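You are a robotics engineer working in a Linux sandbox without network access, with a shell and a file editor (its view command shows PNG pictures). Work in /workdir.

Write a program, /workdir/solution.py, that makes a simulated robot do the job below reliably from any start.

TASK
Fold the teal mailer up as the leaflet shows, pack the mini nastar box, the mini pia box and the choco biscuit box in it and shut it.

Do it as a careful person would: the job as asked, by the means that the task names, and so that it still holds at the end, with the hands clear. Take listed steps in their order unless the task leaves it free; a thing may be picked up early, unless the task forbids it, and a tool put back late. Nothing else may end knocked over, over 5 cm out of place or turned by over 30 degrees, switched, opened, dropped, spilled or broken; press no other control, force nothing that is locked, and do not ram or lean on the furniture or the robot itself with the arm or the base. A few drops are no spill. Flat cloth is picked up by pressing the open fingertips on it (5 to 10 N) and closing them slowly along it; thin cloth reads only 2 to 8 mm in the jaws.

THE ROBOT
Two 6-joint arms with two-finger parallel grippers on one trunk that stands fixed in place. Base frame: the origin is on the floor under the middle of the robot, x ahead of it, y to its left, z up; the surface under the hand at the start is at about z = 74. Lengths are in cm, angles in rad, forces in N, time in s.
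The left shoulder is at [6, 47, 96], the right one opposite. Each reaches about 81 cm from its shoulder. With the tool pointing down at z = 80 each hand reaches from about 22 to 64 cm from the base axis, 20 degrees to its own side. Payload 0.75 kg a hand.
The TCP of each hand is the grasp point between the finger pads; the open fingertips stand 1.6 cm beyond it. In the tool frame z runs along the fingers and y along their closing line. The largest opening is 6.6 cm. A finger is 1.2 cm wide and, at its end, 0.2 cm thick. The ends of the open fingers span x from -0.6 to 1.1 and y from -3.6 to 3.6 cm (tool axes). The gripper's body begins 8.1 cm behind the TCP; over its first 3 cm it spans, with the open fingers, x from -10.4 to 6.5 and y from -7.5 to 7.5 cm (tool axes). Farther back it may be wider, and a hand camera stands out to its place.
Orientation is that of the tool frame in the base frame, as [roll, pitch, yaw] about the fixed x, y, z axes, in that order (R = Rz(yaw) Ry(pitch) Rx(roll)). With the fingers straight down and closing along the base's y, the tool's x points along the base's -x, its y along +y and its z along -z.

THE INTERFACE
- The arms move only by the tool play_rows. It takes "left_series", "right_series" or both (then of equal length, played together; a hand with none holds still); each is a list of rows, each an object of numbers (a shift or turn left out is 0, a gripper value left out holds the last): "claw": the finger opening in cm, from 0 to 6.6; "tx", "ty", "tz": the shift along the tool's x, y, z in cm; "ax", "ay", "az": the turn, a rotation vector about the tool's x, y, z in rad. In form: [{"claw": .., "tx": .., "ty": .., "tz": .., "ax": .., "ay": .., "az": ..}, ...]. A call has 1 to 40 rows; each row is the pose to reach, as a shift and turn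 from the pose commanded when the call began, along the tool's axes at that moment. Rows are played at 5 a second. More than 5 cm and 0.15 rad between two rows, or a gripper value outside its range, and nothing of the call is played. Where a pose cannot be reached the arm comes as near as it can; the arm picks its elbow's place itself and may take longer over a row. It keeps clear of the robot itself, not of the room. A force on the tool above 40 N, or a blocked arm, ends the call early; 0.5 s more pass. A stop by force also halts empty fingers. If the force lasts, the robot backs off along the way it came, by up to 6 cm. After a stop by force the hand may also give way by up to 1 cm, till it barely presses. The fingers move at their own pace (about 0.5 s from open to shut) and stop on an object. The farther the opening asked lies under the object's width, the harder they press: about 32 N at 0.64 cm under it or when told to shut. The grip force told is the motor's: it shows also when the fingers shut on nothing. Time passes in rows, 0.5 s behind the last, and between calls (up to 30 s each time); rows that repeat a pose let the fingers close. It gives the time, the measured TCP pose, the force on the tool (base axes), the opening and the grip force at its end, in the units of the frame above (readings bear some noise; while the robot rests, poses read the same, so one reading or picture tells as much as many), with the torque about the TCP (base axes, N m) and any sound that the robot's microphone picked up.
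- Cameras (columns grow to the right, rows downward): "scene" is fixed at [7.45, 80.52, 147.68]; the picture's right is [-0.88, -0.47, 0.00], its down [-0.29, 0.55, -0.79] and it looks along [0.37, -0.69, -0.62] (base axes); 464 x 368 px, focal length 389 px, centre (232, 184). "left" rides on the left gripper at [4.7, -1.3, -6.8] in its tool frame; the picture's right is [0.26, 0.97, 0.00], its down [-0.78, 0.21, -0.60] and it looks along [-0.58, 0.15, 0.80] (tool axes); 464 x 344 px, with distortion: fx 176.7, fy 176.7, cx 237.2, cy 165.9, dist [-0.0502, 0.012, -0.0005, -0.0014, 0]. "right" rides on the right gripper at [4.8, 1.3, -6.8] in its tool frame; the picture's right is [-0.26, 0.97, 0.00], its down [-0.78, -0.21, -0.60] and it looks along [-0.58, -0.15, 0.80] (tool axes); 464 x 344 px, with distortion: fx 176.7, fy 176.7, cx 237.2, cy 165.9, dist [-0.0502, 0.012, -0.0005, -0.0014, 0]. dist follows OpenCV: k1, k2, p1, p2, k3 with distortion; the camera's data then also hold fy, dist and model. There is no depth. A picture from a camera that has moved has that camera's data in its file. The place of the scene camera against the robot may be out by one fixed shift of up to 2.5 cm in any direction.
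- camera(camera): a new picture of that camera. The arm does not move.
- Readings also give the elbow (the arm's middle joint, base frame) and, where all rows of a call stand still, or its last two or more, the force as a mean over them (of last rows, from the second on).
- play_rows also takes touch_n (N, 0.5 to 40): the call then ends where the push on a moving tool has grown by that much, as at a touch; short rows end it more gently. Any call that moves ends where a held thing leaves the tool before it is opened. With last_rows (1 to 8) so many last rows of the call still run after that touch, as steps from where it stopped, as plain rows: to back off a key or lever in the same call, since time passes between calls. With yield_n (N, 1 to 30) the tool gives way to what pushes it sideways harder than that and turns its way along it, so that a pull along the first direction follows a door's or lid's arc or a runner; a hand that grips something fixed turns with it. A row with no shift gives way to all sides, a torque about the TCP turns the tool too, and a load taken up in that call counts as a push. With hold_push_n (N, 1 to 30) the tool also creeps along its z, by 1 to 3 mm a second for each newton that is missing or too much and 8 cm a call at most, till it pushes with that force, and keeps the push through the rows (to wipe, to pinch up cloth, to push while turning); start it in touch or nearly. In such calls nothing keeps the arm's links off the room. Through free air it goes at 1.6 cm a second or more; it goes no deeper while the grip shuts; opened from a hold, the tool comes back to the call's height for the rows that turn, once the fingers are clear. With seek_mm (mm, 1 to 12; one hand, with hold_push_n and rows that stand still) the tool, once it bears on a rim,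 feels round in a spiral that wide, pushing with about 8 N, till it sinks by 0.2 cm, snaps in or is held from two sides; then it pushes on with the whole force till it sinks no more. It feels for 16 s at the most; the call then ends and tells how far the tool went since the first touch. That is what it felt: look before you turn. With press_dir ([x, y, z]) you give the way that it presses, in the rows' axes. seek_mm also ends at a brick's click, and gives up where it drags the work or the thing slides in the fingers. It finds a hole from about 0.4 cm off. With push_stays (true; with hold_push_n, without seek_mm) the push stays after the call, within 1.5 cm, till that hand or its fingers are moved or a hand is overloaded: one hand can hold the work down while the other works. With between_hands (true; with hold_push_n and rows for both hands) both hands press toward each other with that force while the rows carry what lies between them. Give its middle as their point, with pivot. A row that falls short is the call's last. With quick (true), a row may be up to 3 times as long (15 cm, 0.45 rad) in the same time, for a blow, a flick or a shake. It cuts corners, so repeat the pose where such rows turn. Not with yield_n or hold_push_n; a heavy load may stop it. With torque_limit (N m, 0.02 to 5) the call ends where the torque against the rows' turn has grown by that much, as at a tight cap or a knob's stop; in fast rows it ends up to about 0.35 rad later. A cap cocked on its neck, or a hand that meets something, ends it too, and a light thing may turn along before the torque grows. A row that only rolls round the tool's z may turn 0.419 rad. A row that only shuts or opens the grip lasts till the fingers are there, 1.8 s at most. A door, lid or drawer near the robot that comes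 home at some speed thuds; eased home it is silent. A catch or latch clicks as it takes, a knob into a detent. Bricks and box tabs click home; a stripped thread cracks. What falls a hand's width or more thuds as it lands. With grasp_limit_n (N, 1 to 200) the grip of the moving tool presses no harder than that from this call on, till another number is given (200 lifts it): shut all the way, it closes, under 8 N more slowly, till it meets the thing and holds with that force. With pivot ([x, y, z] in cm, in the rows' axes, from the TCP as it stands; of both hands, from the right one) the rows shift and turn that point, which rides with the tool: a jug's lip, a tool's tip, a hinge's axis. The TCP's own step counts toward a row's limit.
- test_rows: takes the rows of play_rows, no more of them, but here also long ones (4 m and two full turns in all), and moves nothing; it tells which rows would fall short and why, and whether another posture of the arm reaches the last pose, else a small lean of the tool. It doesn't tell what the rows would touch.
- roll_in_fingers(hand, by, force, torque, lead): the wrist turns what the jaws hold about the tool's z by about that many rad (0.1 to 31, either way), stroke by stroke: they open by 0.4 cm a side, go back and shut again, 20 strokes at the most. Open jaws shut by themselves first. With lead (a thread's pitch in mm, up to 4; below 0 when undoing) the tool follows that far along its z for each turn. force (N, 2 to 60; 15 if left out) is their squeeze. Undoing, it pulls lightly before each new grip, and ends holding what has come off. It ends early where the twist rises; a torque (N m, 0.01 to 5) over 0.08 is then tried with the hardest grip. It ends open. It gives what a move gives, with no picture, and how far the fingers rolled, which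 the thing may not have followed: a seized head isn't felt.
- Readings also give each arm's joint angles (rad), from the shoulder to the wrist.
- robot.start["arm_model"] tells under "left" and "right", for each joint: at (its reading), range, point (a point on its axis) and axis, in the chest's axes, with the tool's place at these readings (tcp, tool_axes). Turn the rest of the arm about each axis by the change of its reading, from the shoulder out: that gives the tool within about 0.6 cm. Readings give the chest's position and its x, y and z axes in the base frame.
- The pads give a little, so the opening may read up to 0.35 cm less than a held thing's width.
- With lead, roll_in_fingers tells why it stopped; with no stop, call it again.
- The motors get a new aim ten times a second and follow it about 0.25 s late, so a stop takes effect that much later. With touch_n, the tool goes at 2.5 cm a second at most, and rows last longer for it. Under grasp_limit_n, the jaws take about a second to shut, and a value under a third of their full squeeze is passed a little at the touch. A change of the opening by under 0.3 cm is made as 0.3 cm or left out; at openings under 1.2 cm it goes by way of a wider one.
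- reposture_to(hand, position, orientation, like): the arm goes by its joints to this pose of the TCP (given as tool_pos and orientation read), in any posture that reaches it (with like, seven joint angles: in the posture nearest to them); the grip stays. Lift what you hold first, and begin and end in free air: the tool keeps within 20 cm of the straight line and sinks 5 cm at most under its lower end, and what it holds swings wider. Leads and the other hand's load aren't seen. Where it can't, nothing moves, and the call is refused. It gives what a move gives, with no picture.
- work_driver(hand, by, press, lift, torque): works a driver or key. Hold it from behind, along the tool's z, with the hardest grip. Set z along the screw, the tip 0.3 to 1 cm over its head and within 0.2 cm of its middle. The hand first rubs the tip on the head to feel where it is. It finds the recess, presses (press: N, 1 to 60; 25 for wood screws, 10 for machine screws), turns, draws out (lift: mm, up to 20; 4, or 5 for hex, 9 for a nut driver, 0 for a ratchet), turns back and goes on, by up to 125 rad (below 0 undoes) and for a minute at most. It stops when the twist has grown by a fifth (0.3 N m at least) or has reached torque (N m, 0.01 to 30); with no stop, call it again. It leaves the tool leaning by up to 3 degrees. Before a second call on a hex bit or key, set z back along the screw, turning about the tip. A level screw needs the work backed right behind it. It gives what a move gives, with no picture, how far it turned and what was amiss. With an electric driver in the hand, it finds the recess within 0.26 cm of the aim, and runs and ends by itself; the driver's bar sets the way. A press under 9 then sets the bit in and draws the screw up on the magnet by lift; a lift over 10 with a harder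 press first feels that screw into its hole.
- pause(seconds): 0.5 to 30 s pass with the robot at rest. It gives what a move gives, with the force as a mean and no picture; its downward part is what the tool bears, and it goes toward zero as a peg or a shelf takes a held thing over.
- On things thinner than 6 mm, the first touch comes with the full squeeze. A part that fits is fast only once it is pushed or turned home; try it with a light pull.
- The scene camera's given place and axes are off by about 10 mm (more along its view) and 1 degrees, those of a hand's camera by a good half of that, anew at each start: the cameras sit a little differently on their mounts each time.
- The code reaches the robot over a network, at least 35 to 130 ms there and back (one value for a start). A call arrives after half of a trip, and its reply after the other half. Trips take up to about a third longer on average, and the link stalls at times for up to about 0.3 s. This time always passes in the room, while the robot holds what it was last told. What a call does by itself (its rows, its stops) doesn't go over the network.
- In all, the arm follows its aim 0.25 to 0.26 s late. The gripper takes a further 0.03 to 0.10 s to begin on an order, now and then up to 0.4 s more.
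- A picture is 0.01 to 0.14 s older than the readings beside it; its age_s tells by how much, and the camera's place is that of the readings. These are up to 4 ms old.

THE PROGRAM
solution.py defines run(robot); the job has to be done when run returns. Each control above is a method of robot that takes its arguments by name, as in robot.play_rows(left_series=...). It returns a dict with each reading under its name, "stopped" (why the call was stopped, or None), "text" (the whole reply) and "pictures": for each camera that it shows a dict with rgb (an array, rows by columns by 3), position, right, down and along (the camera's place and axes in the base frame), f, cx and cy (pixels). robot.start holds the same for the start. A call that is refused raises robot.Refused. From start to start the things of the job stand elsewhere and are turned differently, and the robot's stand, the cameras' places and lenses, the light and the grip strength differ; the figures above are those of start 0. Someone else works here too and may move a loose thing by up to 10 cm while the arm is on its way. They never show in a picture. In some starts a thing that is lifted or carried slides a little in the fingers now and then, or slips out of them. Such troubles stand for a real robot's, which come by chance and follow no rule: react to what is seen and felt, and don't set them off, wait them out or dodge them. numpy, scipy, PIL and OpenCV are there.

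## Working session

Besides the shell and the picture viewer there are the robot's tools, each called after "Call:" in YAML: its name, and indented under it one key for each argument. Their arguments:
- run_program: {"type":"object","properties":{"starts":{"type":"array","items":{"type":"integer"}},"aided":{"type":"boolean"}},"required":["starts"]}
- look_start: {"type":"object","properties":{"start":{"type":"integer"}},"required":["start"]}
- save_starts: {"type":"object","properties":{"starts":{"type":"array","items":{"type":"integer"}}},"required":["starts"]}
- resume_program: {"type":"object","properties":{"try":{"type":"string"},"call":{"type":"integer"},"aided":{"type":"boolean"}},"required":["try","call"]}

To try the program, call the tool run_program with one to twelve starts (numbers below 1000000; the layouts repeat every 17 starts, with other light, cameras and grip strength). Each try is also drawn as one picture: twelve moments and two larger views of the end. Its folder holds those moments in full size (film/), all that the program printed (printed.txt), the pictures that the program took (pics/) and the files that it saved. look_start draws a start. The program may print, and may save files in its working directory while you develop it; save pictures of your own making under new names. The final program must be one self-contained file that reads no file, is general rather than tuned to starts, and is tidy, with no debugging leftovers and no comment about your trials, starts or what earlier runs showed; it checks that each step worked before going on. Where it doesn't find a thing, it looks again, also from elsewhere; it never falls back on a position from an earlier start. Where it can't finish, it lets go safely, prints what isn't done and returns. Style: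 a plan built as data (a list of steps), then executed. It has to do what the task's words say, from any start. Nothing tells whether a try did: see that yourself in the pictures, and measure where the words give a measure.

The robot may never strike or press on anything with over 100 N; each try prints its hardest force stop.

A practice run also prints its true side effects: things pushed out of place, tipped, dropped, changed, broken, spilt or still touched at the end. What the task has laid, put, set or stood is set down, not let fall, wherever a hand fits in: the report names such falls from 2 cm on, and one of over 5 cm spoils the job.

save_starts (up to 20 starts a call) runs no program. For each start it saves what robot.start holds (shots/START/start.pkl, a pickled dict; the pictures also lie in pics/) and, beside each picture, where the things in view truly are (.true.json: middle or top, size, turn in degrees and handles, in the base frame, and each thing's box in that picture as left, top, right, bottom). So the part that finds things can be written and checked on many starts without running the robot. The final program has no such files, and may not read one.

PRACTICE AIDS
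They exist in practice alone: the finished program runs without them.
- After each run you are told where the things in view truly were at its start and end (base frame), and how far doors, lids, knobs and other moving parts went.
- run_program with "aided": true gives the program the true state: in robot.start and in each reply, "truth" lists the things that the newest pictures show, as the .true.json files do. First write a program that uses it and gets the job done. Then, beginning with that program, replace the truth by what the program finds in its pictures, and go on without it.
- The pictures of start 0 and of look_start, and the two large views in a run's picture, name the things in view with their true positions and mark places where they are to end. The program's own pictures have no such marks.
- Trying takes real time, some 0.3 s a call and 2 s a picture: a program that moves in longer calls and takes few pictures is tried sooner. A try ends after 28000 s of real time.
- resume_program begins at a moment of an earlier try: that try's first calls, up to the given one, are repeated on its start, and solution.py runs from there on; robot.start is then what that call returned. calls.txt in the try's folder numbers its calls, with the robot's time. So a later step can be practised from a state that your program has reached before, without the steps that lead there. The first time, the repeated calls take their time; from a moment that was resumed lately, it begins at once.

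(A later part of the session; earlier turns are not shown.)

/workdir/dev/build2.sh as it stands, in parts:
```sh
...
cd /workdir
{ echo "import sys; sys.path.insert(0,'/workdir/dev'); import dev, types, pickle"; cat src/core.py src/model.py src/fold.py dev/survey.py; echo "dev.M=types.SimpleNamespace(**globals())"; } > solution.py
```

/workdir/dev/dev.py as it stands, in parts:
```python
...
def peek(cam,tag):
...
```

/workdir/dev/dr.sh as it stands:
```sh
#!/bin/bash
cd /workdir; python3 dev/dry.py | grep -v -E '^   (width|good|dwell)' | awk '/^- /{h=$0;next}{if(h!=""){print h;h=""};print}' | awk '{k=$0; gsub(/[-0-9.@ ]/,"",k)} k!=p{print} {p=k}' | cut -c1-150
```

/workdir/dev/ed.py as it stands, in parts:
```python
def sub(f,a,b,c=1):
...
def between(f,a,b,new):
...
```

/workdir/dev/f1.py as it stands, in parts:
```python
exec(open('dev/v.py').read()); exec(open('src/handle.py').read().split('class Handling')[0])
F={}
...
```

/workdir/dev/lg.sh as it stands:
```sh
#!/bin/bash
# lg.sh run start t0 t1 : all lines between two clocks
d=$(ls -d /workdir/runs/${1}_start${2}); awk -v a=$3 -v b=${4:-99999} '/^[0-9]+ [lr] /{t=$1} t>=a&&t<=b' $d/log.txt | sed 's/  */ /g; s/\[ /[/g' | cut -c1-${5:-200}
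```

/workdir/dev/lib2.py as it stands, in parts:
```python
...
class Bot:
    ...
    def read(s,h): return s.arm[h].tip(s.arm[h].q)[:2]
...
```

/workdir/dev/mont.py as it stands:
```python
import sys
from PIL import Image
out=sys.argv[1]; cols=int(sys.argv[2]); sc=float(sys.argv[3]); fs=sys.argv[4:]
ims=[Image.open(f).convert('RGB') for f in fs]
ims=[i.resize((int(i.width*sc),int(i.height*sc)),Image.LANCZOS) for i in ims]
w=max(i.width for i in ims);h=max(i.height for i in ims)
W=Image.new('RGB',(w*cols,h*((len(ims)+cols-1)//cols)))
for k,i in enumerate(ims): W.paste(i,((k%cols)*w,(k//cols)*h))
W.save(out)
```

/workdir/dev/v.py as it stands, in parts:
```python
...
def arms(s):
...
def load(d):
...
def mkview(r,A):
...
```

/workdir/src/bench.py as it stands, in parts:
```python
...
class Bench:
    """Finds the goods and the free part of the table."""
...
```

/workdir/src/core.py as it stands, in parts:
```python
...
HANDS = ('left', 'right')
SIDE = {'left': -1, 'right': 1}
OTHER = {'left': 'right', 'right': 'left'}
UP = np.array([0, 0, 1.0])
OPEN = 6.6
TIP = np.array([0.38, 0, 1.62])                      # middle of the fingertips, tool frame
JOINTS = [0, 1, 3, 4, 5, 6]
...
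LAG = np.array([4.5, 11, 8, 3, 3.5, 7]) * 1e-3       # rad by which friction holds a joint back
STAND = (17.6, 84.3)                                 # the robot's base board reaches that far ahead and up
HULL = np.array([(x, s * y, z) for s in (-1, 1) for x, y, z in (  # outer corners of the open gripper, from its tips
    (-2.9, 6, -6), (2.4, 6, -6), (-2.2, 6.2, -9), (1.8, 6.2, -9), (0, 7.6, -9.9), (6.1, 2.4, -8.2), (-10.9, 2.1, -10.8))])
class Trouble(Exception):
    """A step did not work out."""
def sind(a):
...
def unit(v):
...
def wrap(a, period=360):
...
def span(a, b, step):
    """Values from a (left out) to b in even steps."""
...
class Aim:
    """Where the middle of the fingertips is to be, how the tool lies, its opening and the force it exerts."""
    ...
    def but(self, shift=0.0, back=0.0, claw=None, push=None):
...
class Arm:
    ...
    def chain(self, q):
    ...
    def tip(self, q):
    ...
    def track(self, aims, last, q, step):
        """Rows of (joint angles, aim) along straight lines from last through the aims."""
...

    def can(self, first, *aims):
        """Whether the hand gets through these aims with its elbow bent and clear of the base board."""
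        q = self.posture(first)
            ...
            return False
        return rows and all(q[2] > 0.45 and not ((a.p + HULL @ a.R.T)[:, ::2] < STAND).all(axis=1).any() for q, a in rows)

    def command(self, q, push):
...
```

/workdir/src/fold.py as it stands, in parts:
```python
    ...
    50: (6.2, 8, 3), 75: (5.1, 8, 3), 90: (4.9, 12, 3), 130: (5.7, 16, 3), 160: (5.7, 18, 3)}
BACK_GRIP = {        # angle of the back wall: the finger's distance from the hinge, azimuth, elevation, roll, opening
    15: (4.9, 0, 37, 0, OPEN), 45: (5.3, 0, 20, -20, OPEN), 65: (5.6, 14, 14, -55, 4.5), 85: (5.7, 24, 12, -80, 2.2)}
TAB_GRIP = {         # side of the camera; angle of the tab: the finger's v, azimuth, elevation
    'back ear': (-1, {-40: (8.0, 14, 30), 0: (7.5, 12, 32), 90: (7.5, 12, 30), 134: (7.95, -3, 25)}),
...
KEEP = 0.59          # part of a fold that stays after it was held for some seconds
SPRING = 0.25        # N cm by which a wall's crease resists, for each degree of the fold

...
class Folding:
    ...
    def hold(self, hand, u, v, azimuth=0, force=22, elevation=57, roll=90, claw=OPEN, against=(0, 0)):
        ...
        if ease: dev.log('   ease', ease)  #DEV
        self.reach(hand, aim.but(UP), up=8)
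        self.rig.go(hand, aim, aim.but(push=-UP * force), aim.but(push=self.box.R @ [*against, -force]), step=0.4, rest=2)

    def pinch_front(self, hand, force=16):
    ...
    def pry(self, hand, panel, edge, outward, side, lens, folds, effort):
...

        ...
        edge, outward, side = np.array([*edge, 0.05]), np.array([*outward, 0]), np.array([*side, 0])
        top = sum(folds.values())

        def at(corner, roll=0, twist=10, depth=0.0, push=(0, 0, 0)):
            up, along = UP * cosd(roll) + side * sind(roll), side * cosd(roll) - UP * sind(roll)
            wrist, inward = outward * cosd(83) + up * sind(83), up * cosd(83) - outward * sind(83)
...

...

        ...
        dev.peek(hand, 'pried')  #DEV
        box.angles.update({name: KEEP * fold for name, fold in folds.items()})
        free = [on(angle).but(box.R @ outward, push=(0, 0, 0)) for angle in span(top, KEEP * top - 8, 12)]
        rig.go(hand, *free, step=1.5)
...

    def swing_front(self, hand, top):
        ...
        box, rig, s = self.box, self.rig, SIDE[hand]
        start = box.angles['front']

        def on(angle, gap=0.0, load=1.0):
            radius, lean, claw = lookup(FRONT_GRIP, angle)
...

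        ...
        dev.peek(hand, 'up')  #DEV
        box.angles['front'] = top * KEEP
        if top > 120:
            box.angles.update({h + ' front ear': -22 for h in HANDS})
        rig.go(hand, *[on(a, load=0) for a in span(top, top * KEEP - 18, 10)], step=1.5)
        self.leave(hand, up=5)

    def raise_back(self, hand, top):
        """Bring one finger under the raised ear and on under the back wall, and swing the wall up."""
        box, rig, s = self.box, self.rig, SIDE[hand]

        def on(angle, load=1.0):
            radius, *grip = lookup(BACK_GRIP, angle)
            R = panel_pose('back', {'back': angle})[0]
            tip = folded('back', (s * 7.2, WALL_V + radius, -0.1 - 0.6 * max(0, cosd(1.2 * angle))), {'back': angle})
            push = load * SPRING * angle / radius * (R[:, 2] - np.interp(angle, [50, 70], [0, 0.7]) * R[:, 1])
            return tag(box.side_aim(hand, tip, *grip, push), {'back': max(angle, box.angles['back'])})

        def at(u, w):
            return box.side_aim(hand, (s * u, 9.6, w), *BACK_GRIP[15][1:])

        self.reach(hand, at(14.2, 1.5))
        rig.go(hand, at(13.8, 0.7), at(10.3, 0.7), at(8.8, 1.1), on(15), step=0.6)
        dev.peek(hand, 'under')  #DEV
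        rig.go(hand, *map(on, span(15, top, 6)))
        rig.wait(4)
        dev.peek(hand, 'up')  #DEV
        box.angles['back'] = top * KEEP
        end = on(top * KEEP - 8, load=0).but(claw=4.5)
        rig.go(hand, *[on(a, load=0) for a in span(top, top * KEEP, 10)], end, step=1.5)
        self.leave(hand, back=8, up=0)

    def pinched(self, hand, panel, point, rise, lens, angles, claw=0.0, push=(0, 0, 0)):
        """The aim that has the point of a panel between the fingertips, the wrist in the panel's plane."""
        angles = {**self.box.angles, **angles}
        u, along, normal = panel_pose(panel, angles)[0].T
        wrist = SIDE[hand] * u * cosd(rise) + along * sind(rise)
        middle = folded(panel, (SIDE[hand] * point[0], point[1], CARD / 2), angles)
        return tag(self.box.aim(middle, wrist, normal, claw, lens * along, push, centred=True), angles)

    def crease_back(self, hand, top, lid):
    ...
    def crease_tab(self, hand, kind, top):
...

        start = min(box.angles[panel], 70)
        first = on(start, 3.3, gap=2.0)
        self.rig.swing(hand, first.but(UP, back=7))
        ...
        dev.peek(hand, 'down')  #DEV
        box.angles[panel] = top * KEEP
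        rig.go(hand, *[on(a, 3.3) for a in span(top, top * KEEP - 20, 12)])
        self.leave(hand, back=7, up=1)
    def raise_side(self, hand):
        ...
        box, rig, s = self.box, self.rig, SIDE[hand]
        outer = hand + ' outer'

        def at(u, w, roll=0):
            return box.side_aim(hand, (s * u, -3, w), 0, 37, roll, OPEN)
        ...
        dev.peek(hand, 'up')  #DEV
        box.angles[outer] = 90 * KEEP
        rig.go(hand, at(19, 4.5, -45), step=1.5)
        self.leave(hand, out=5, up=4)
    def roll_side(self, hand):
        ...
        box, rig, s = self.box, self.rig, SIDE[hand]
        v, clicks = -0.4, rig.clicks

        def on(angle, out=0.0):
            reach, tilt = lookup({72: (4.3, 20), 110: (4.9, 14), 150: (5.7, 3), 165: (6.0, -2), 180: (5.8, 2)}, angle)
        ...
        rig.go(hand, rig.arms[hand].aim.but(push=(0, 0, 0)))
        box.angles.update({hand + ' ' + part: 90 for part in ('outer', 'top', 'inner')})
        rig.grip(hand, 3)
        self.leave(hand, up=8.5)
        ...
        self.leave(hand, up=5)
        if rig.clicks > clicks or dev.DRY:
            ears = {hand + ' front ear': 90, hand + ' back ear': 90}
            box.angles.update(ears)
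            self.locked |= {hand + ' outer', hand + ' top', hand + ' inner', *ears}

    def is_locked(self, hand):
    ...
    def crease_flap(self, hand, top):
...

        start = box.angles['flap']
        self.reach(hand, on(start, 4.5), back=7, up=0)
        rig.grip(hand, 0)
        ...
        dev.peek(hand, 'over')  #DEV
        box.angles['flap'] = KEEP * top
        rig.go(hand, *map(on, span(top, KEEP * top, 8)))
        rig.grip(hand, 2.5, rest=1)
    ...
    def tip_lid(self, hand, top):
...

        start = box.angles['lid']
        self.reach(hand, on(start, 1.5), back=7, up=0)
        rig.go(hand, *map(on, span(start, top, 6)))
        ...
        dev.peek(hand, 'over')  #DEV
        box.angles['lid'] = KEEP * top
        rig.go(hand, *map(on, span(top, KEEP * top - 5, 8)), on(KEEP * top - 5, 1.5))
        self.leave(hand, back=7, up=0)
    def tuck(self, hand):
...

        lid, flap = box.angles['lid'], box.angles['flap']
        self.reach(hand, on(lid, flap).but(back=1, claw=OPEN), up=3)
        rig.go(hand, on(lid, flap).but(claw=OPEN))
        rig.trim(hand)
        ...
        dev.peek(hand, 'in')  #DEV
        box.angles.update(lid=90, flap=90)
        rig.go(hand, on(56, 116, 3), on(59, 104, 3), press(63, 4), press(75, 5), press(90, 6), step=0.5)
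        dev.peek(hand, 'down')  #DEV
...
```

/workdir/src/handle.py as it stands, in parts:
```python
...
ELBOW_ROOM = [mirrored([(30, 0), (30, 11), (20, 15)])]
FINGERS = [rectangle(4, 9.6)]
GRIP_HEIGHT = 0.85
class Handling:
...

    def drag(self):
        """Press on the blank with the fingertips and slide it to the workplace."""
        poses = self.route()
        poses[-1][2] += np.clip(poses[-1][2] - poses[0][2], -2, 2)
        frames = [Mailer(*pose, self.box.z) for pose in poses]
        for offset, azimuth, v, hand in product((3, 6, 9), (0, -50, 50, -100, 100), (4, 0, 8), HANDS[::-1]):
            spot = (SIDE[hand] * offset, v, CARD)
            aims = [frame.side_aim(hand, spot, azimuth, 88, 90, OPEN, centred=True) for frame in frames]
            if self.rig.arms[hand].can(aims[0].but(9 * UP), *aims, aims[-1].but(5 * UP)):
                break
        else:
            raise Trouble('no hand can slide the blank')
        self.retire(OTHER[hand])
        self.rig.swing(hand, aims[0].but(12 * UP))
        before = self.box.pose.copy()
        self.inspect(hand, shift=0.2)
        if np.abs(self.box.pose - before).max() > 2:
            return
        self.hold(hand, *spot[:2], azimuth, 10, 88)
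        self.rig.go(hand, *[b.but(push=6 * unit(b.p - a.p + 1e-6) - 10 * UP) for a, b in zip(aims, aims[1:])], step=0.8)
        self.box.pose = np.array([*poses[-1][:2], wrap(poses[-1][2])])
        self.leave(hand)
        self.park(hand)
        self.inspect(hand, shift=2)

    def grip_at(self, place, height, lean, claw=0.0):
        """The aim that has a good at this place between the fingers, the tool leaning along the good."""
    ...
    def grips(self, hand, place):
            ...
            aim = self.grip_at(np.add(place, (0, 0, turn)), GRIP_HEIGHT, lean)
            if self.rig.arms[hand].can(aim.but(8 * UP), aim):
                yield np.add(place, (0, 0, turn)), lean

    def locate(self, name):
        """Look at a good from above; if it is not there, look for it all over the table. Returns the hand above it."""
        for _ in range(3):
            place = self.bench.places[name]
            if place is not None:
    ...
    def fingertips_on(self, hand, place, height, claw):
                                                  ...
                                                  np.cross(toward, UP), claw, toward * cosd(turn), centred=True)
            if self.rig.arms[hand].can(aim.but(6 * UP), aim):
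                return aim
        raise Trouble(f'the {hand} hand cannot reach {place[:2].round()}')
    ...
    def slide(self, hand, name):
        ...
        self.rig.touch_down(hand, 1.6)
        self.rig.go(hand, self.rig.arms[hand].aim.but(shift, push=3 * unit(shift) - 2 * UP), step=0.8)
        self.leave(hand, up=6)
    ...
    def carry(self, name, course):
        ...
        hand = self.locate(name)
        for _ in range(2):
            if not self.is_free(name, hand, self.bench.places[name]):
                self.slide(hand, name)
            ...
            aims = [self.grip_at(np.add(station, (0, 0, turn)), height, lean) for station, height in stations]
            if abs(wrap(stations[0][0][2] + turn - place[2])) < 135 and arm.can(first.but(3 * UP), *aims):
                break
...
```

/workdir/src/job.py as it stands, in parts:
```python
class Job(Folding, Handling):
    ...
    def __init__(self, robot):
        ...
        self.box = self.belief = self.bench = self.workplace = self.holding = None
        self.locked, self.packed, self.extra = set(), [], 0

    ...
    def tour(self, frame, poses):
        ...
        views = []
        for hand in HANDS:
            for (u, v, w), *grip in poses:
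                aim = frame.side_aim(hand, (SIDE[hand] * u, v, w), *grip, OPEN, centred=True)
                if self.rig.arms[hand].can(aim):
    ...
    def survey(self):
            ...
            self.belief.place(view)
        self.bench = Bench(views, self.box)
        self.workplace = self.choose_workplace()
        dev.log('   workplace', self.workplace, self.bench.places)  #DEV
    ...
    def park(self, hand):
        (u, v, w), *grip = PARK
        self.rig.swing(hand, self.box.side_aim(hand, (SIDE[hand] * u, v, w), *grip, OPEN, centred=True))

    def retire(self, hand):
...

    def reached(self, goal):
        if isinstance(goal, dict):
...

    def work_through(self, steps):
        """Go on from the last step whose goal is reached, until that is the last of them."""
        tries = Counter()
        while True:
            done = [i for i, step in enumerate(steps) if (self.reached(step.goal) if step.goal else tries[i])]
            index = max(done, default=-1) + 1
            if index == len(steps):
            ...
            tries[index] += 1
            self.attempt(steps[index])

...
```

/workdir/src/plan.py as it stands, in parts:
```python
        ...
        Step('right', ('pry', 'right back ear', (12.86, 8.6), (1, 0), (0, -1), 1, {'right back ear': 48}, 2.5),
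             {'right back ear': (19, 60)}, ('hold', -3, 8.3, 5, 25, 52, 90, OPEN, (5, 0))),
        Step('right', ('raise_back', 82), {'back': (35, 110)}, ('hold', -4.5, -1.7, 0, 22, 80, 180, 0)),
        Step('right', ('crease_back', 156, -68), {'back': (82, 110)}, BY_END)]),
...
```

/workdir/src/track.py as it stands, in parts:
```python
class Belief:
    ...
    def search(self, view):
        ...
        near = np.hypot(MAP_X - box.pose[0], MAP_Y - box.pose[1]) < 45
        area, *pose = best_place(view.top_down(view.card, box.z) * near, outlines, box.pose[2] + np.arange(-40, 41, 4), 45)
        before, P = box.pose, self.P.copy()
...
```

View /workdir/runs/047_start0/film.png

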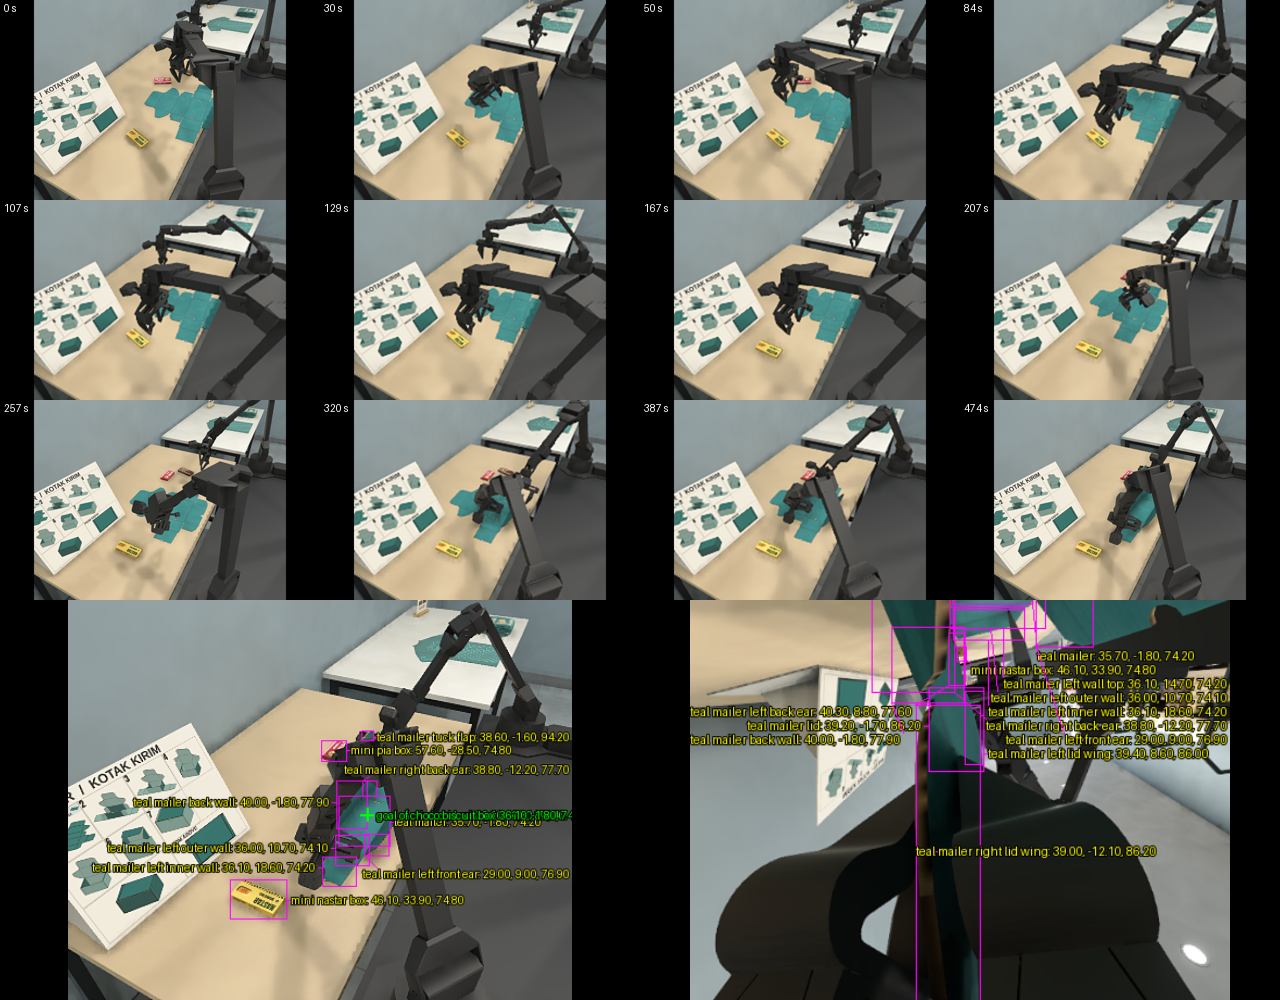

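```bash
cd /workdir && grep -n "def crease_back" -A28 bak/proto_045.py; grep -n "crease_back\|raise_back" bak/proto_045.py; grep -n "def raise_back" -A28 bak/proto_045.py; grep -l "crease_back" runs/*/log.txt; grep -n "TIP =\|STIFFNESS =\|LAG =" bak/proto_045.py
```

```text
83: ('raise back',[('hold',L,-4.5,-1.7,0,22,80,180,0),('raise_back',R,82),('leave',L,0,9)]),
84: ('crease back',[('show',),('hold',L,-14.5,0.8,0,28),('crease_back',R,156,-68),('show',)]),
runs/037_start5/log.txt
runs/038_start5/log.txt
runs/039_start5/log.txt
runs/047_start0/log.txt
runs/047_start11/log.txt
```

```bash
cd /workdir && head -5 bak/proto_045.py | cut -c1-200; ls bak bak/src_045; grep -n "def crease_back" -A24 bak/src_045/fold.py | cut -c1-170; grep -n "TIP =\|STIFFNESS =\|LAG =" bak/src_045/core.py; grep -n "raise_back" -A32 runs/039_start5/log.txt | sed 's/  */ /g' | cut -c1-160 | head -60
```

```text
CAL={'left':[-0.8,0.2,-0.2,1.9,-2.3,-2.5],'right':[0.0,0.2,-0.1,-0.6,-3.0,4.0]}
class Job(Folding):
    def __init__(self,robot):
bak:
proto_045.py
src_045

bak/src_045:
core.py
fold.py
model.py
vision.py
147:    def crease_back(self, hand, top, lid):
148-        """Take the lid by its edge, bend it back and with it fold the back wall far over."""
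149-        box, rig = self.box, self.rig
150-        start, first = box.angles['back'], box.angles['lid']
151-
152-        def on(wall, bend, claw=0.0, load=0.0):
153-            moment = SPRING * (min(wall, 2.4 * (wall - start)) + min(-bend, 2.4 * (first - bend)))
154-            push = panel_pose('back', {'back': wall})[0][:, 2] * moment / WALL_H
155-            push[2] = min(push[2], -3)
156-            return self.pinched(hand, 'lid', (6.5, LID_V + 3), 15, -1, {'back': wall, 'lid': bend}, claw, load * push)
157-
158-        self.reach(hand, on(start, first, 5), back=10, up=0)
159-        rig.grip(hand, 0)
160-        self.peek(hand, 'held')
161-        rig.go(hand, *[on(a, np.interp(a, [start, start + 55], [first, lid]), load=1) for a in span(start, top, 6)])
162-        rig.dwell(hand)
163-        self.peek(hand, 'over')
164-        box.angles.update({'back': top * KEEP, 'lid': lid * KEEP + 3, 'left back ear': -28, 'right back ear': -28})
165-        rig.go(hand, *[on(top + f * (97 - top), lid + f * (box.angles['lid'] - lid)) for f in span(0, 1, 0.1)])
166-        rig.grip(hand, 4, rest=1)
167-        self.leave(hand, back=10, up=0)
168-        self.peek(hand, 'free')
169-
170-    def crease_tab(self, hand, kind, top):
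171-        """Fold an ear or a wing in and squeeze it toward the panel it hangs on, the other finger behind that."""
14:TIP = np.array([0.42, 0, 1.72])                      # middle of the fingertips, tool frame
16:STIFFNESS = np.array([75, 250, 227, 78, 100, 10.4])  # N m / rad
17:LAG = np.array([4.5, 11, 8, 3, 3.5, 7]) * 1e-3       # rad by which friction holds a joint back
```

```bash
cd /workdir && for r in 037 038 039; do echo "#$r"; grep -n -E "raise_back|crease_back" -A16 runs/${r}_start5/log.txt | sed 's/  */ /g' | cut -c1-140 | grep -v -E "^\S+ [l] \[" | head -34; done
```

```text
#037
7:- crease_back right 153 -68
8-201 r [16.2 14.3 8.9] e -0.04 -0.06 -0.43 F 1 -11 4 w 5.0 
9-203 r [6.5 12.4 7.2] e -0.38 -0.01 -0.19 F 4 -11 4 w 5.0 
10-205 r [6.5 12.4 7.2] e -0.41 0.04 -0.10 F 4 -10 5 w 0.18 
11- see r held back=44 rbe=14 [ 37.3 -0.2 -87.8] 
12-210 r [6.5 -1.3 6.4] e -0.26 0.58 1.18 F 1 8 9 w 0.2 
13-211 r [6.7 -1.8 5.5] e -0.46 0.70 1.73 F 4 2 22 w 0.2 
14-212 r [6.9 -2.0 4.9] e -0.68 0.70 2.05 F 2 4 23 w 0.2 
15-213 r [7.1 -2.0 4.5] e -0.94 0.54 2.18 F 1 1 25 w 0.2 
16- see r over back=161 lbe=-72 lid=-72 rbe=-72 [ 37.1 -0.3 -88.6] 
17-223 r [6.5 6.7 9.8] e -0.24 0.05 -0.13 F 4 -9 3 w 0.2 
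18-224 r [6.5 6.7 9.8] e -0.22 -0.00 -0.17 F 3 -8 3 w 4.0 
19-226 r [16.2 8.2 11.9] e -0.19 0.12 -0.39 F -3 8 -6 w 4.0 
20- see r free back=88 lbe=-36 rbe=-36 rt=1 [ 37.1 -0.3 -88.5] 
21-- show
22- see s sync lbe=-36 rbe=-36 rt=1 [ 37.1 -0.3 -88.6] 
23-== front at 226.1
#038
9:- crease_back right 151 -68
10-201 r [16.2 14.3 8.9] e -0.01 -0.09 -0.38 F 2 -11 5 w 5.0 
11-204 r [6.5 12.4 7.2] e -0.34 0.03 -0.26 F 4 -10 4 w 5.0 
12-205 r [6.5 12.4 7.2] e -0.37 0.11 -0.15 F 3 -8 4 w 0.18 
13- see r held back=43 rbe=14 [ 37.2 -0.1 -87.8] 
14-210 r [6.5 -1.1 6.7] e -0.35 0.21 1.11 F 2 6 10 w 0.2 
15-212 r [6.8 -1.2 6.0] e -0.67 0.05 1.41 F 1 -1 20 w 0.2 
16-215 r [7.1 -1.1 5.7] e -0.95 -0.35 1.19 F 2 -5 19 w 0.2 
17-217 r [7.4 -0.8 5.6] e -1.28 -0.84 1.06 F 2 -7 18 w 0.22 
18- dwell [-0.42 -0.52 -0.09]
19- see r over lbe=-38 lid=-67 rbe=-38 [ 36.9 -0.1 -88.7] 
20-224 r [6.5 5.5 10.0] e -0.36 -0.02 0.02 F 2 -9 4 w 0.2 
21-225 r [6.5 5.5 10.0] e -0.19 0.09 -0.11 F 2 -7 4 w 4.0 
22-226 r [16.2 6.8 12.2] e -0.22 0.03 -0.31 F -2 7 -5 w 4.0 
23- see r free lbe=-17 rbe=-16 [ 36.9 -0.1 -88.7] 
24-- show
25- see s sync lbe=-17 rbe=-16 [ 36.9 -0.1 -88.7] 
#039
9:- crease_back right 156 -68
10-201 r [16.2 14.3 8.9] e -0.01 -0.05 -0.33 F 1 -12 4 w 5.0 
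11-204 r [6.5 12.4 7.2] e -0.38 -0.03 -0.29 F 5 -12 5 w 5.0 
12-205 r [6.5 12.4 7.2] e -0.39 0.02 -0.36 F 4 -12 4 w 0.18 
13- see r held back=42 rbe=14 [ 37.2 -0.1 -87.9] 
14-210 r [6.5 -1.7 6.1] e -0.38 0.64 1.39 F 1 6 12 w 0.2 
15-213 r [6.7 -2.0 5.4] e -0.57 0.58 1.54 F 1 4 21 w 0.2 
16-215 r [7.0 -2.0 5.0] e -0.84 0.40 1.63 F -3 6 19 w 0.2 
17-217 r [7.3 -2.0 4.7] e -1.13 0.09 1.49 F -5 4 18 w 0.2 
18- dwell [-0.4 -0.57 -0.57]
19- see r over back=159 lid=-68 rbe=-64 [ 37. -0.1 -88.3] 
20-224 r [6.5 5.5 10.0] e -0.40 -0.12 -0.12 F 1 -8 3 w 0.2 
21-225 r [6.5 5.5 10.0] e -0.15 0.00 -0.18 F 2 -8 4 w 4.0 
22-227 r [16.2 6.8 12.2] e -0.20 -0.01 -0.32 F -2 9 -5 w 4.0 
23- see r free lbe=-30 rbe=-30 rt=1 [ 37. -0.1 -88.3] 
24-- show
25- see s sync lbe=-30 rbe=-30 rt=1 [ 37. -0.1 -88.3] 
```

```bash
cd /workdir && tail -8 runs/047_start0/calls.txt | cut -c1-400; ls runs/047_start0; python3 - <<'P'
exec(open('dev/v.py').read())
st,A,T=pickle.load(open('runs/047_start0/cp_end.pkl','rb'))
a=A['right']; b=st['box']
print(a.q,a.q_aim,a.low,a.high); p,R,_,_=a.tip(a.q); print(b.local(p),b.R.T@R)
P
```

```text
183 460.0 s play_rows
184 460.1 s camera
185 462.9 s play_rows
186 465.1 s play_rows
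187 466.5 s play_rows
188 471.6 s play_rows
189 473.0 s pause
190 474.2 s play_rows
calls.txt
cp_end.pkl
cp_find_the_things.pkl
cp_keep_the_room_free.pkl
cp_lay_the_blank_square.pkl
cp_make_room.pkl
cp_measure_the_blank.pkl
cp_raise_the_front_wall.pkl
cp_stand_the_back_wall_up.pkl
film
film.png
log.txt
pics
printed.txt
rec.pkl
solution.py
start.pkl
[ 0.49  0.69  2.    2.02  1.21 -2.75] [ 0.49  0.69  2.    2.02  1.21 -2.75] [-3.02 -1.79  0.06 -3.02 -1.8  -3.02] [3.02 1.19 3.08 3.02 2.17 3.02]
[ 6.77  1.9  10.54] [[ 0.17 -0.08 -0.98]
 [ 0.04 -0.99  0.09]
 [-0.98 -0.06 -0.17]]
```

```bash
cd /workdir && ls runs/047_start8/pics | tail -8; python3 dev/mont.py m.png 3 0.9 $(ls runs/047_start8/pics/*.png | tail -4 | tail -3)
```

```text
118_right.json
118_right.png
127_right.json
127_right.png
128_scene.json
128_scene.png
129_left.json
129_left.png
```

View /workdir/m.png

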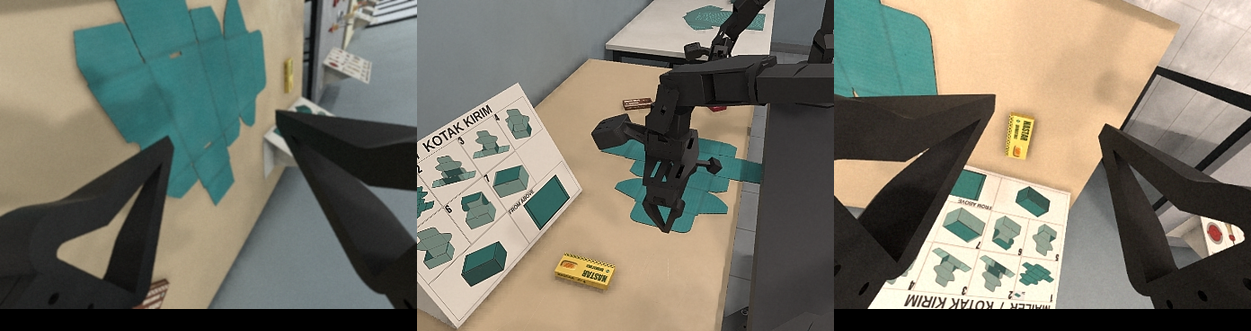

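```bash
cd /workdir && python3 - <<'P'
exec(open('dev/v.py').read())
st,A,R=load('runs/047_start8')
for h in HANDS:
    p,Rm=A[h].chain(np.array(st[h+'_joint angles'])[JOINTS])[:2]; print(p,st[h+'_tool_pos'],Rotation.from_matrix(Rm).as_euler('xyz').round(4).tolist(),st[h+'_orientation'])
for r in R[5:20:3]:
    h=r['cam']; v=mkview(r,A); print(h,v.mount[0].round(3).tolist())
P
dev/lg.sh 047 5 178 200 190; dev/lg.sh 047 0 344 366; dev/lg.sh 047 11 295 322
```

```text
[28.74  1.12 94.35] [28.78, 1.09, 94.33] [3.1216, -0.0114, 3.1358] [3.122, -0.011, 3.136]
[ 32.93 -32.01 101.16] [32.94, -31.99, 101.14] [-3.1318, -0.0169, -3.1405] [-3.131, -0.018, -3.14]
right [4.695, 1.26, -6.768]
left [4.766, -1.463, -6.744]
left [4.693, -1.443, -6.827]
right [4.744, 1.244, -6.762]
right [4.727, 1.235, -6.751]
178 l [-21.1 -9.6 9.6] e -0.37 1.63 0.90 F 0 -0 4 w 6.61 
180 l [-21.1 -9.6 9.6] e 0.18 0.31 -0.15 F 1 1 2 w 6.61 
 good mini nast [23.37 25.12 104.68] fill 0.97 [22.4, 25.3, 74.8] 104.0 0
182 l [-21.0 -9.5 8.2] e 0.15 0.06 -0.02 F 2 -0 3 w 3.01 
184 l [-21.0 -9.5 2.2] e 0.17 0.09 0.02 F 2 1 3 w 3.01 
185 l [-21.0 -9.5 2.0] e 0.08 0.04 -0.04 F 0 0 3 w 3.01 
186 l [-21.0 -9.5 1.8] e 0.03 0.04 -0.01 F 1 1 4 w 3.01 
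187 l [-21.0 -9.5 1.6] e 0.13 0.02 -0.06 F 1 1 9 w 3.01 
188 l [-23.4 -7.6 1.6] e -0.19 0.13 -0.02 F 5 1 -4 w 3.01 
190 l [-23.4 -7.6 7.6] e -0.04 0.09 0.29 F 0 -0 -5 w 3.01 
194 l [-23.4 -7.6 11.8] e -0.06 -0.09 0.16 F -0 -0 -5 w 6.61 
 good mini nast [24.1 26.03 104.91] fill 0.89 [23.0, 26.1, 74.8] 104.0 0
 carry left [24.1 26.03 104.91] 0 (array([28., 36., 0.]), 0.95) 0
195 l [-21.8 -8.6 8.3] e -0.05 0.06 -0.13 F 1 1 3 w 6.61 
196 l [-21.8 -8.6 3.3] e 0.07 0.02 1.48 F 1 2 2 w 6.61 
 ["left hand out of reach, approached as far as the arm can: row 3 (row 3: the arm would meet the robot's body; short by 0.3 cm and 0.0 rad)"]
TROUBLE the left hand fell short
== end at 196.4
346 l [-3.0 8.3 0.6] e 0.27 0.05 -0.02 F -6 1 26 w 6.6 
 see 0.92 373 front=53 [37.2 -1.5 -87.7] [0.4 0. 0.2]
349 r [10.7 7.5 6.6] e -0.18 -0.06 -0.28 F 6 -7 1 w 6.6 
350 r [10.7 7.5 1.6] e -0.07 0.15 0.01 F -1 0 2 w 6.6 
353 r [9.7 7.5 0.4] e 0.10 -0.18 -0.15 F 17 -10 6 w 6.6 
357 r [8.0 8.8 3.0] e 1.06 0.02 -0.43 F 7 -4 0 w 6.6 
365 r [10.3 8.6 1.8] e 0.27 -0.09 -0.22 F -6 5 -3 w 6.6 
366 r [10.3 8.6 6.8] e 0.32 -0.20 -0.29 F -0 -1 -5 w 6.6 
297 r [3.3 -10.1 6.6] e 0.19 -0.21 -0.67 F 7 -2 1 w 6.58 
298 r [3.3 -10.1 1.6] e 0.24 -0.14 -0.14 F -1 -0 4 w 6.58 
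301 r [3.3 -9.1 0.4] e 0.12 -0.04 -0.13 F 3 -12 4 w 6.6 
310 r [2.0 -1.7 7.1] e 0.36 1.43 0.29 F 4 -4 2 w 6.58 
317 r [2.0 -7.7 4.9] e 0.01 0.43 0.03 F -1 1 3 w 6.58 
318 r [2.0 -7.7 9.9] e -0.07 0.44 0.23 F -2 2 -4 w 6.58 
```

```bash
cd /workdir && python3 - <<'P'
exec(open('dev/v.py').read())
st,A,T=pickle.load(open('runs/047_start5/cp_end.pkl','rb'))
a=A['left']; print(np.degrees(a.offsets))
for name,(p,R) in (('cal',a.tip(a.q)[:2]),('nom',(a.chain(a.q)[0]+a.chain(a.q)[1]@TIP,a.chain(a.q)[1]))):
    print(name,p); H=p+HULL@R.T; print(H[np.argsort(H[:,0])[:4]])
print(a.chain(a.q)[3])
P
grep -n "def standgap" -A6 dev/shape.py; grep -rn "robot's body" runs/*/log.txt | cut -c1-60 | head
```

```text
[-0.84  0.35 -0.22  1.86 -2.36 -2.31]
cal [24.13 25.96 78.67]
[[16.8  23.93 88.57]
 [17.68 26.04 87.67]
 [17.71 26.68 84.68]
 [18.73 22.18 87.67]]
nom [23.55 26.71 78.81]
[[16.31 24.26 88.68]
 [17.18 26.4  87.87]
 [17.18 27.17 84.9 ]
 [18.23 22.55 87.69]]
[[  6.01  46.99  91.2 ]
 [  6.01  46.99  96.01]
 [ 12.7   38.88 124.73]
 [ 20.14  29.87 108.49]
 [ 23.86  25.36 100.37]
 [ 23.75  25.85  89.91]]
25:def standgap(C): 
26-    d=np.c_[C[:,0]-17,C[:,2]-83.5]; return np.where((d>0).all(1),np.linalg.norm(d,axis=1),d.max(1)).min()
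27-def _rot(ax,a): return cv2.Rodrigues(np.array(ax,float)*np.radians(a))[0]
28-def panels(A):
29-    """A: dict of angles -> {name: polygon in mailer frame}"""
30-    out={}; I=(np.eye(3),np.zeros(3))
31-    def hinge(T,pt,ax,a):
runs/041_start5/log.txt:43:    ["left hand out of reach, app
runs/041_start5/log.txt:46:    ["left hand out of reach, app
runs/042_start5/log.txt:2:left hand would fall short: row 3 
runs/043_start5/log.txt:47:    ["left hand out of reach, app
runs/047_start5/log.txt:87:    ["left hand out of reach, app
```

```bash
cd /workdir && python3 - <<'P'
exec(open('dev/ed.py').read())
# ---- core
sub('src/core.py','''    def can(self, first, *aims):
''','''    def can(self, first, *aims, margin=0.0):
''')
sub('src/core.py','''        return rows and all(q[2] > 0.45 and not ((a.p + HULL @ a.R.T)[:, ::2] < STAND).all(axis=1).any() for q, a in rows)
''','''        return rows and all(q[2] > 0.45 and not ((aim.p + HULL @ aim.R.T)[:, ::2] < STAND + margin).all(axis=1).any()
                            for q, aim in rows)
''')
sub('src/core.py','STAND = (17.6, 84.3)                                 #','STAND = np.array([17.6, 84.3])                       #')

# ---- fold: expected outcomes are named before a move, so that they are known also where it breaks off
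f='src/fold.py'
between(f,"BACK_GRIP = {","TAB_GRIP","""EAR_BEND = {0: 42, 20: 32, 40: 15, 60: -8, 82: -32}     # angle of the back wall: that of the ear by which it is raised
""")
sub(f,"""        top = sum(folds.values())

        def at(corner""","""        top = sum(folds.values())
        self.outcome = {name: KEEP * fold for name, fold in folds.items()}

        def at(corner""")
sub(f,"""        box.angles.update({name: KEEP * fold for name, fold in folds.items()})
""","")
sub(f,"""        start = box.angles['front']

        def on(angle, gap""","""        start, top = box.angles['front'], top + MORE * self.extra
        self.outcome = {'front': KEEP * top, 'left front ear': -15, 'right front ear': -15}

        def on(angle, gap""")
sub(f,"""        box.angles['front'] = top * KEEP
        if top > 120:
            box.angles.update({h + ' front ear': -22 for h in HANDS})
""","        box.angles.update(self.outcome)  #DEV\n")
between(f,"    def raise_back(","    def pinched(",'''    def raise_back(self, hand, top):
        """Take the raised ear, swing the back wall up by it and leave the ear in line with the wall."""
        box, rig, ear = self.box, self.rig, hand + ' back ear'
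        start, v = box.angles['back'], 10.2
        self.outcome = {'back': KEEP * top, ear: 0}

        def on(wall, claw=0.0, load=0.0, bend=None):
            bend = np.interp(wall, list(EAR_BEND), list(EAR_BEND.values())) if bend is None else bend
            push = panel_pose('back', {'back': wall})[0][:, 2] * load * SPRING * min(wall, 2.4 * (wall - start)) / (v - WALL_V)
            return self.pinched(hand, ear, (EAR_U + 1.7, v), 15, -1, {'back': wall, ear: bend}, claw, push)

        def under(u, w, claw):
            tip = folded('back', (SIDE[hand] * u, v + 0.27 * (u - 10.2), w - min(1.7, 4 * sind(start))), {'back': start})
            normal = panel_pose(ear, on(start).angles)[0][:, 2]
            return box.aim(tip, -on(start).R[:, 2] @ box.R, normal, claw, on(start).R[:, 0] @ box.R)

        self.reach(hand, under(14.4, 1.6, 5.5))
        rig.go(hand, under(13.9, 0.7, 5.5), under(11.2, 0.7, 4.5), on(start, 1.5), step=0.6)
        dev.peek(hand, 'under')  #DEV
        rig.grip(hand, 0)
        dev.peek(hand, 'held')  #DEV
        rig.go(hand, *[on(a, load=1) for a in span(start, top, 6)])
        rig.wait(4)
        dev.peek(hand, 'up')  #DEV
        rig.go(hand, *[on(top + f * (KEEP * top + 5 - top), bend=np.interp(f, [0, 0.7], [-32, 2])) for f in span(0, 1, 0.15)])
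        rig.grip(hand, 3.5, rest=1)
        self.leave(hand, back=8, up=0)

''')
sub(f,'''        start, first = box.angles['back'], box.angles['lid']
''','''        start, first, top = box.angles['back'], box.angles['lid'], top + MORE * self.extra
        self.outcome = {'back': KEEP * top, 'lid': KEEP * lid + 3, 'left back ear': -28, 'right back ear': -28}
''')
sub(f,"""        box.angles.update({'back': top * KEEP, 'lid': lid * KEEP + 3, 'left back ear': -28, 'right back ear': -28})
        rig.go(hand, *[on(top + f * (97 - top), lid + f * (box.angles['lid'] - lid)) for f in span(0, 1, 0.1)])
""","""        rig.go(hand, *[on(top + f * (97 - top), lid + f * (self.outcome['lid'] - lid)) for f in span(0, 1, 0.1)])
""")
sub(f,"""        start = min(box.angles[panel], 70)
""","""        start, top = min(box.angles[panel], 70), top + MORE * self.extra
        self.outcome = {panel: KEEP * top}
""")
sub(f,"        box.angles[panel] = top * KEEP\n","        box.angles.update(self.outcome)  #DEV\n")
sub(f,"""        outer = hand + ' outer'
""","""        outer = hand + ' outer'
        self.outcome = {outer: KEEP * 90}
""")
sub(f,"        box.angles[outer] = 90 * KEEP\n","        box.angles.update(self.outcome)  #DEV\n")
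sub(f,"""        v, clicks = -0.4, rig.clicks
""","""        v, clicks = -0.4, rig.clicks
        self.outcome = {f'{hand} {part}': 90 for part in ('outer', 'top', 'inner')}
""")
sub(f,"        box.angles.update({hand + ' ' + part: 90 for part in ('outer', 'top', 'inner')})\n","        box.angles.update(self.outcome)  #DEV\n")
sub(f,"""        if rig.clicks > clicks or dev.DRY:
            ears = {hand + ' front ear': 90, hand + ' back ear': 90}
            box.angles.update(ears)
            self.locked |= {hand + ' outer', hand + ' top', hand + ' inner', *ears}
""","""        rig.clicks += dev.DRY  #DEV
        if rig.clicks > clicks:
            self.outcome.update({hand + ' front ear': 90, hand + ' back ear': 90})
            self.locked |= set(self.outcome)
""")
sub(f,"""        start = box.angles['flap']
""","""        start, top = box.angles['flap'], top + MORE * self.extra
        self.outcome = {'flap': KEEP * top}
""")
sub(f,"        box.angles['flap'] = KEEP * top\n","        box.angles.update(self.outcome)  #DEV\n")
sub(f,"""        start = box.angles['lid']
        self.reach(hand, on(start, 1.5)""","""        start, top = box.angles['lid'], top + MORE * self.extra
        self.outcome = {'lid': 0.4 * top}
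        self.reach(hand, on(start, 1.5)""")
sub(f,"        box.angles['lid'] = KEEP * top\n","        box.angles.update(self.outcome)  #DEV\n")
sub(f,"""        lid, flap = box.angles['lid'], box.angles['flap']
""","""        lid, flap = box.angles['lid'], box.angles['flap']
        self.outcome = {'lid': 90, 'flap': 90}
""")
sub(f,"        box.angles.update(lid=90, flap=90)\n","        box.angles.update(self.outcome)  #DEV\n")
sub(f,"SPRING = 0.25 ","MORE = 4             # degrees by which each new try folds farther\nSPRING = 0.25 ")
sub(f,"""        return tag(self.box.aim(middle, wrist, normal, claw, lens * along, push, centred=True), angles)
""","""        return tag(self.box.aim(middle, wrist, normal, claw, lens * along, push, centred=True), angles)
""")
sub(f,"""            tip = folded('back', (SIDE[hand] * u, v + 0.27 * (u - 10.2), w - min(1.7, 4 * sind(start))), {'back': start})
            normal = panel_pose(ear, on(start).angles)[0][:, 2]
            return box.aim(tip, -on(start).R[:, 2] @ box.R, normal, claw, on(start).R[:, 0] @ box.R)
""","""            tip = folded('back', (SIDE[hand] * u, v + 0.27 * (u - 10.2), w - min(1.7, 4 * sind(start))), {'back': start})
            R = on(start).R
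            return Aim(box.world(tip) + claw / 2 * R[:, 1] * np.sign(R[2, 1]), R, claw)
""")

# ---- job
f='src/job.py'
sub(f,"self.locked, self.packed, self.extra = set(), [], 0","self.locked, self.packed, self.extra, self.outcome = set(), [], 0, {}")
between(f,"    def reached(","    def work_through(",'''    def recover(self):
        """After a move that broke off: let go, draw both hands back and park them."""
        holder, self.holding = self.holding and self.holding[0], None
        for hand in sorted(HANDS, key=lambda hand: hand == holder):
            arm = self.rig.arms[hand]
            try:
                self.rig.go(hand, arm.aim.but(claw=max(arm.width, 3), push=(0, 0, 0)), grasp_limit_n=200)
                self.leave(hand, back=6, up=1)
                self.leave(hand, up=max(0, TABLE + 12 - arm.aim.p[2]))
            except Trouble as trouble:
                print(f'While drawing back, {trouble}.')
        for hand in HANDS:
            self.park(hand) if self.calibrated else self.retire(hand)

    def reached(self, goal):
        if isinstance(goal, list):
            return any(map(self.reached, goal))
        if isinstance(goal, dict):
            return all(low <= self.box.angles[name] <= high for name, (low, high) in goal.items())
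        return getattr(self, goal[0])(*goal[1:])

    def attempt(self, step):
        """Make the step's move and look at what has come of it. Returns whether the move ran through."""
        move, *values = step.move
        dev.log('-', step.hand, *step.move, self.extra or '')  #DEV
        self.outcome, ran = {}, True
        try:
            self.change_hold(step.hold and (OTHER[step.hand], *step.hold))
            earlier = dict(self.box.angles)
            if step.hand is None:
                getattr(self, move)(*values)
                return True
            getattr(self, move)(step.hand, *values)
            self.park(step.hand)
        except Trouble as trouble:
            print(f'In the move {move}, {trouble}.')
            dev.log('   RECOVER', trouble)  #DEV
            self.recover()
            ran = False
        if self.bench:
            earlier = earlier if self.outcome else None
            self.box.angles.update(self.outcome)
            self.inspect(step.hand or 'right', earlier, 0.7 if ran else 1.5)
        return ran

''')
sub(f,"""        tries = Counter()
        while True:
            done = [i for i, step in enumerate(steps) if (self.reached(step.goal) if step.goal else tries[i])]
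""","""        tries, ran = Counter(), {}
        while True:
            done = [i for i, step in enumerate(steps) if (self.reached(step.goal) if step.goal else ran.get(i))]
""")
sub(f,"            self.attempt(steps[index])","            ran[index] = self.attempt(steps[index])")
sub(f,"""        for hand in HANDS:
            self.park(hand) if self.calibrated else self.retire(hand)
""","""        for hand in HANDS:
            self.park(hand)
""")
sub(f,"""        (u, v, w), *grip = PARK
        self.rig.swing(hand, self.box.side_aim(hand, (SIDE[hand] * u, v, w), *grip, OPEN, centred=True))
""","""        \"\"\"Bring a hand beside the mailer, from where its camera sees all of it.\"\"\"
        (u, v, w), *grip = PARK
        near = self.bench and (np.abs(self.box.pose - self.workplace) < (5, 5, 12)).all()
        frame = self.box if near else MIDDLE
        self.rig.swing(hand, frame.side_aim(hand, (SIDE[hand] * u, v, w), *grip, OPEN, centred=True))
""")
sub(f,"""        self.bench = Bench(views, self.box)
        self.workplace""","""        self.bench = Bench(views, self.box)
        self.workplace""")

# ---- plan
f='src/plan.py'
sub(f,"{'right back ear': (19, 60)}, (","[{'right back ear': (15, 70)}, {'back': (15, 110)}], (")
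sub(f,"{'back': (35, 110)}, (","{'back': (34, 110), 'right back ear': (-70, 11)},\n             (")

# ---- handle
f='src/handle.py'
between(f,"    def drag(self):","    def grip_at(",'''    def drag(self):
        """Press both fingertips on a small panel, on which they do not twist, and slide the blank along its route."""
        poses = self.route()
        poses[-1][2] += np.clip(poses[-1][2] - poses[0][2], -1, 1)
        for count, (spot, claw), hand, s, azimuth in product((11, 8, 6, 4), DRAG_SPOTS, HANDS[::-1], (1, -1), (0, 180)):
            tip = (s * SIDE[hand] * spot[0], spot[1], CARD)
            aims = [Mailer(*pose, self.box.z).side_aim(hand, tip, azimuth, 88, 90, claw, centred=True) for pose in poses[:count]]
            if self.rig.arms[hand].can(aims[0].but(12 * UP), *aims, aims[-1].but(6 * UP), margin=1.5 + self.extra):
                break
        else:
            raise Trouble('no hand can slide the blank')
        dev.log('   drag', hand, count, tip, azimuth, poses[count - 1])  #DEV
        self.retire(OTHER[hand])
        self.rig.swing(hand, aims[0].but(12 * UP))
        before = self.box.pose.copy()
        self.inspect(hand, shift=0.2)
        if np.abs(self.box.pose - before).max() > 2:
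            return
        self.press(hand, aims[0], 11)
        self.rig.go(hand, *[b.but(push=5 * unit(b.p - a.p + 1e-6) - 11 * UP) for a, b in zip(aims, aims[1:])], step=0.8)
        self.box.pose = np.array([*poses[count - 1][:2], wrap(poses[count - 1][2])])
        self.leave(hand, up=8)
        self.park(hand)
        self.inspect(hand, shift=2)

''')
sub(f,"FINGERS = ","DRAG_SPOTS = [((10.7, 8.4), 5.4), ((10.7, -8.4), 5.4), ((20.3, 0), OPEN), ((12.5, 0), OPEN)]   # place, opening\nFINGERS = ")
sub(f,"            if self.rig.arms[hand].can(aim.but(8 * UP), aim):\n                yield","            if self.rig.arms[hand].can(aim.but(8 * UP), aim, margin=1.5 + self.extra):\n                yield")
sub(f,"            if self.rig.arms[hand].can(aim.but(6 * UP), aim):\n                return aim","            if self.rig.arms[hand].can(aim.but(6 * UP), aim, margin=1.5 + self.extra):\n                return aim")
sub(f,"and arm.can(first.but(3 * UP), *aims):","and arm.can(first.but(3 * UP), *aims, margin=1.5):")
sub(f,"push=3 * unit(shift) - 2 * UP)","push=3 * unit(shift) - 6 * UP)")
sub(f,"""        for _ in range(2):
            if not self.is_free""","""        for _ in range(3):
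            if not self.is_free""")
sub('src/fold.py',"""        self.reach(hand, aim.but(UP), up=8)
        self.rig.go(hand, aim, aim.but(push=-UP * force), aim.but(push=self.box.R @ [*against, -force]), step=0.4, rest=2)
""","""        self.press(hand, aim, force, against)

    def press(self, hand, aim, force, against=(0, 0)):
        self.reach(hand, aim.but(UP), up=8)
        self.rig.go(hand, aim, aim.but(push=-UP * force), aim.but(push=self.box.R @ [*against, -force]), step=0.4, rest=2)
""")
sub('src/track.py',"np.arange(-40, 41, 4)","np.arange(-120, 121, 4)")
P
dev/build.sh; (S=8 D=a dev/dr.sh > /tmp/a.txt &  S=11 D=b dev/dr.sh > /tmp/b.txt; wait); cat /tmp/a.txt; echo; cat /tmp/b.txt
```

```text
Traceback (most recent call last):
Traceback (most recent call last):
  File "/workdir/dev/dry.py", line 27, in <module>
    D='/tmp/dry'+os.environ.get('D',''); os.makedirs(D,exist_ok=True); [os.remove(f) for f in glob.glob(D+'/*.png')]; f=Fake(); os.chdir(D); dev.DRY=True; dev.QUIET=True; dev.save=lambda:0; g['run'](f)
                                                                                                                                                                                              ~~~~~~~~^^^
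  File "/workdir/solution.py", line 1672, in run
    job.work_through(steps)
    ~~~~~~~~~~~~~~~~^^^^^^^
  File "/workdir/solution.py", line 1664, in work_through
    ran[index] = self.attempt(steps[index])
                 ~~~~~~~~~~~~^^^^^^^^^^^^^^
  File "/workdir/solution.py", line 1635, in attempt
    earlier = dict(self.box.angles)
                   ^^^^^^^^^^^^^^^
  File "/workdir/dev/dry.py", line 27, in <module>
    D='/tmp/dry'+os.environ.get('D',''); os.makedirs(D,exist_ok=True); [os.remove(f) for f in glob.glob(D+'/*.png')]; f=Fake(); os.chdir(D); dev.DRY=True; dev.QUIET=True; dev.save=lambda:0; g['run'](f)
                                                                                                                                                                                              ~~~~~~~~^^^
AttributeError: 'NoneType' object has no attribute 'angles'
  File "/workdir/solution.py", line 1672, in run
    job.work_through(steps)
    ~~~~~~~~~~~~~~~~^^^^^^^
  File "/workdir/solution.py", line 1664, in work_through
    ran[index] = self.attempt(steps[index])
                 ~~~~~~~~~~~~^^^^^^^^^^^^^^
  File "/workdir/solution.py", line 1635, in attempt
    earlier = dict(self.box.angles)
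                   ^^^^^^^^^^^^^^^
AttributeError: 'NoneType' object has no attribute 'angles'
```

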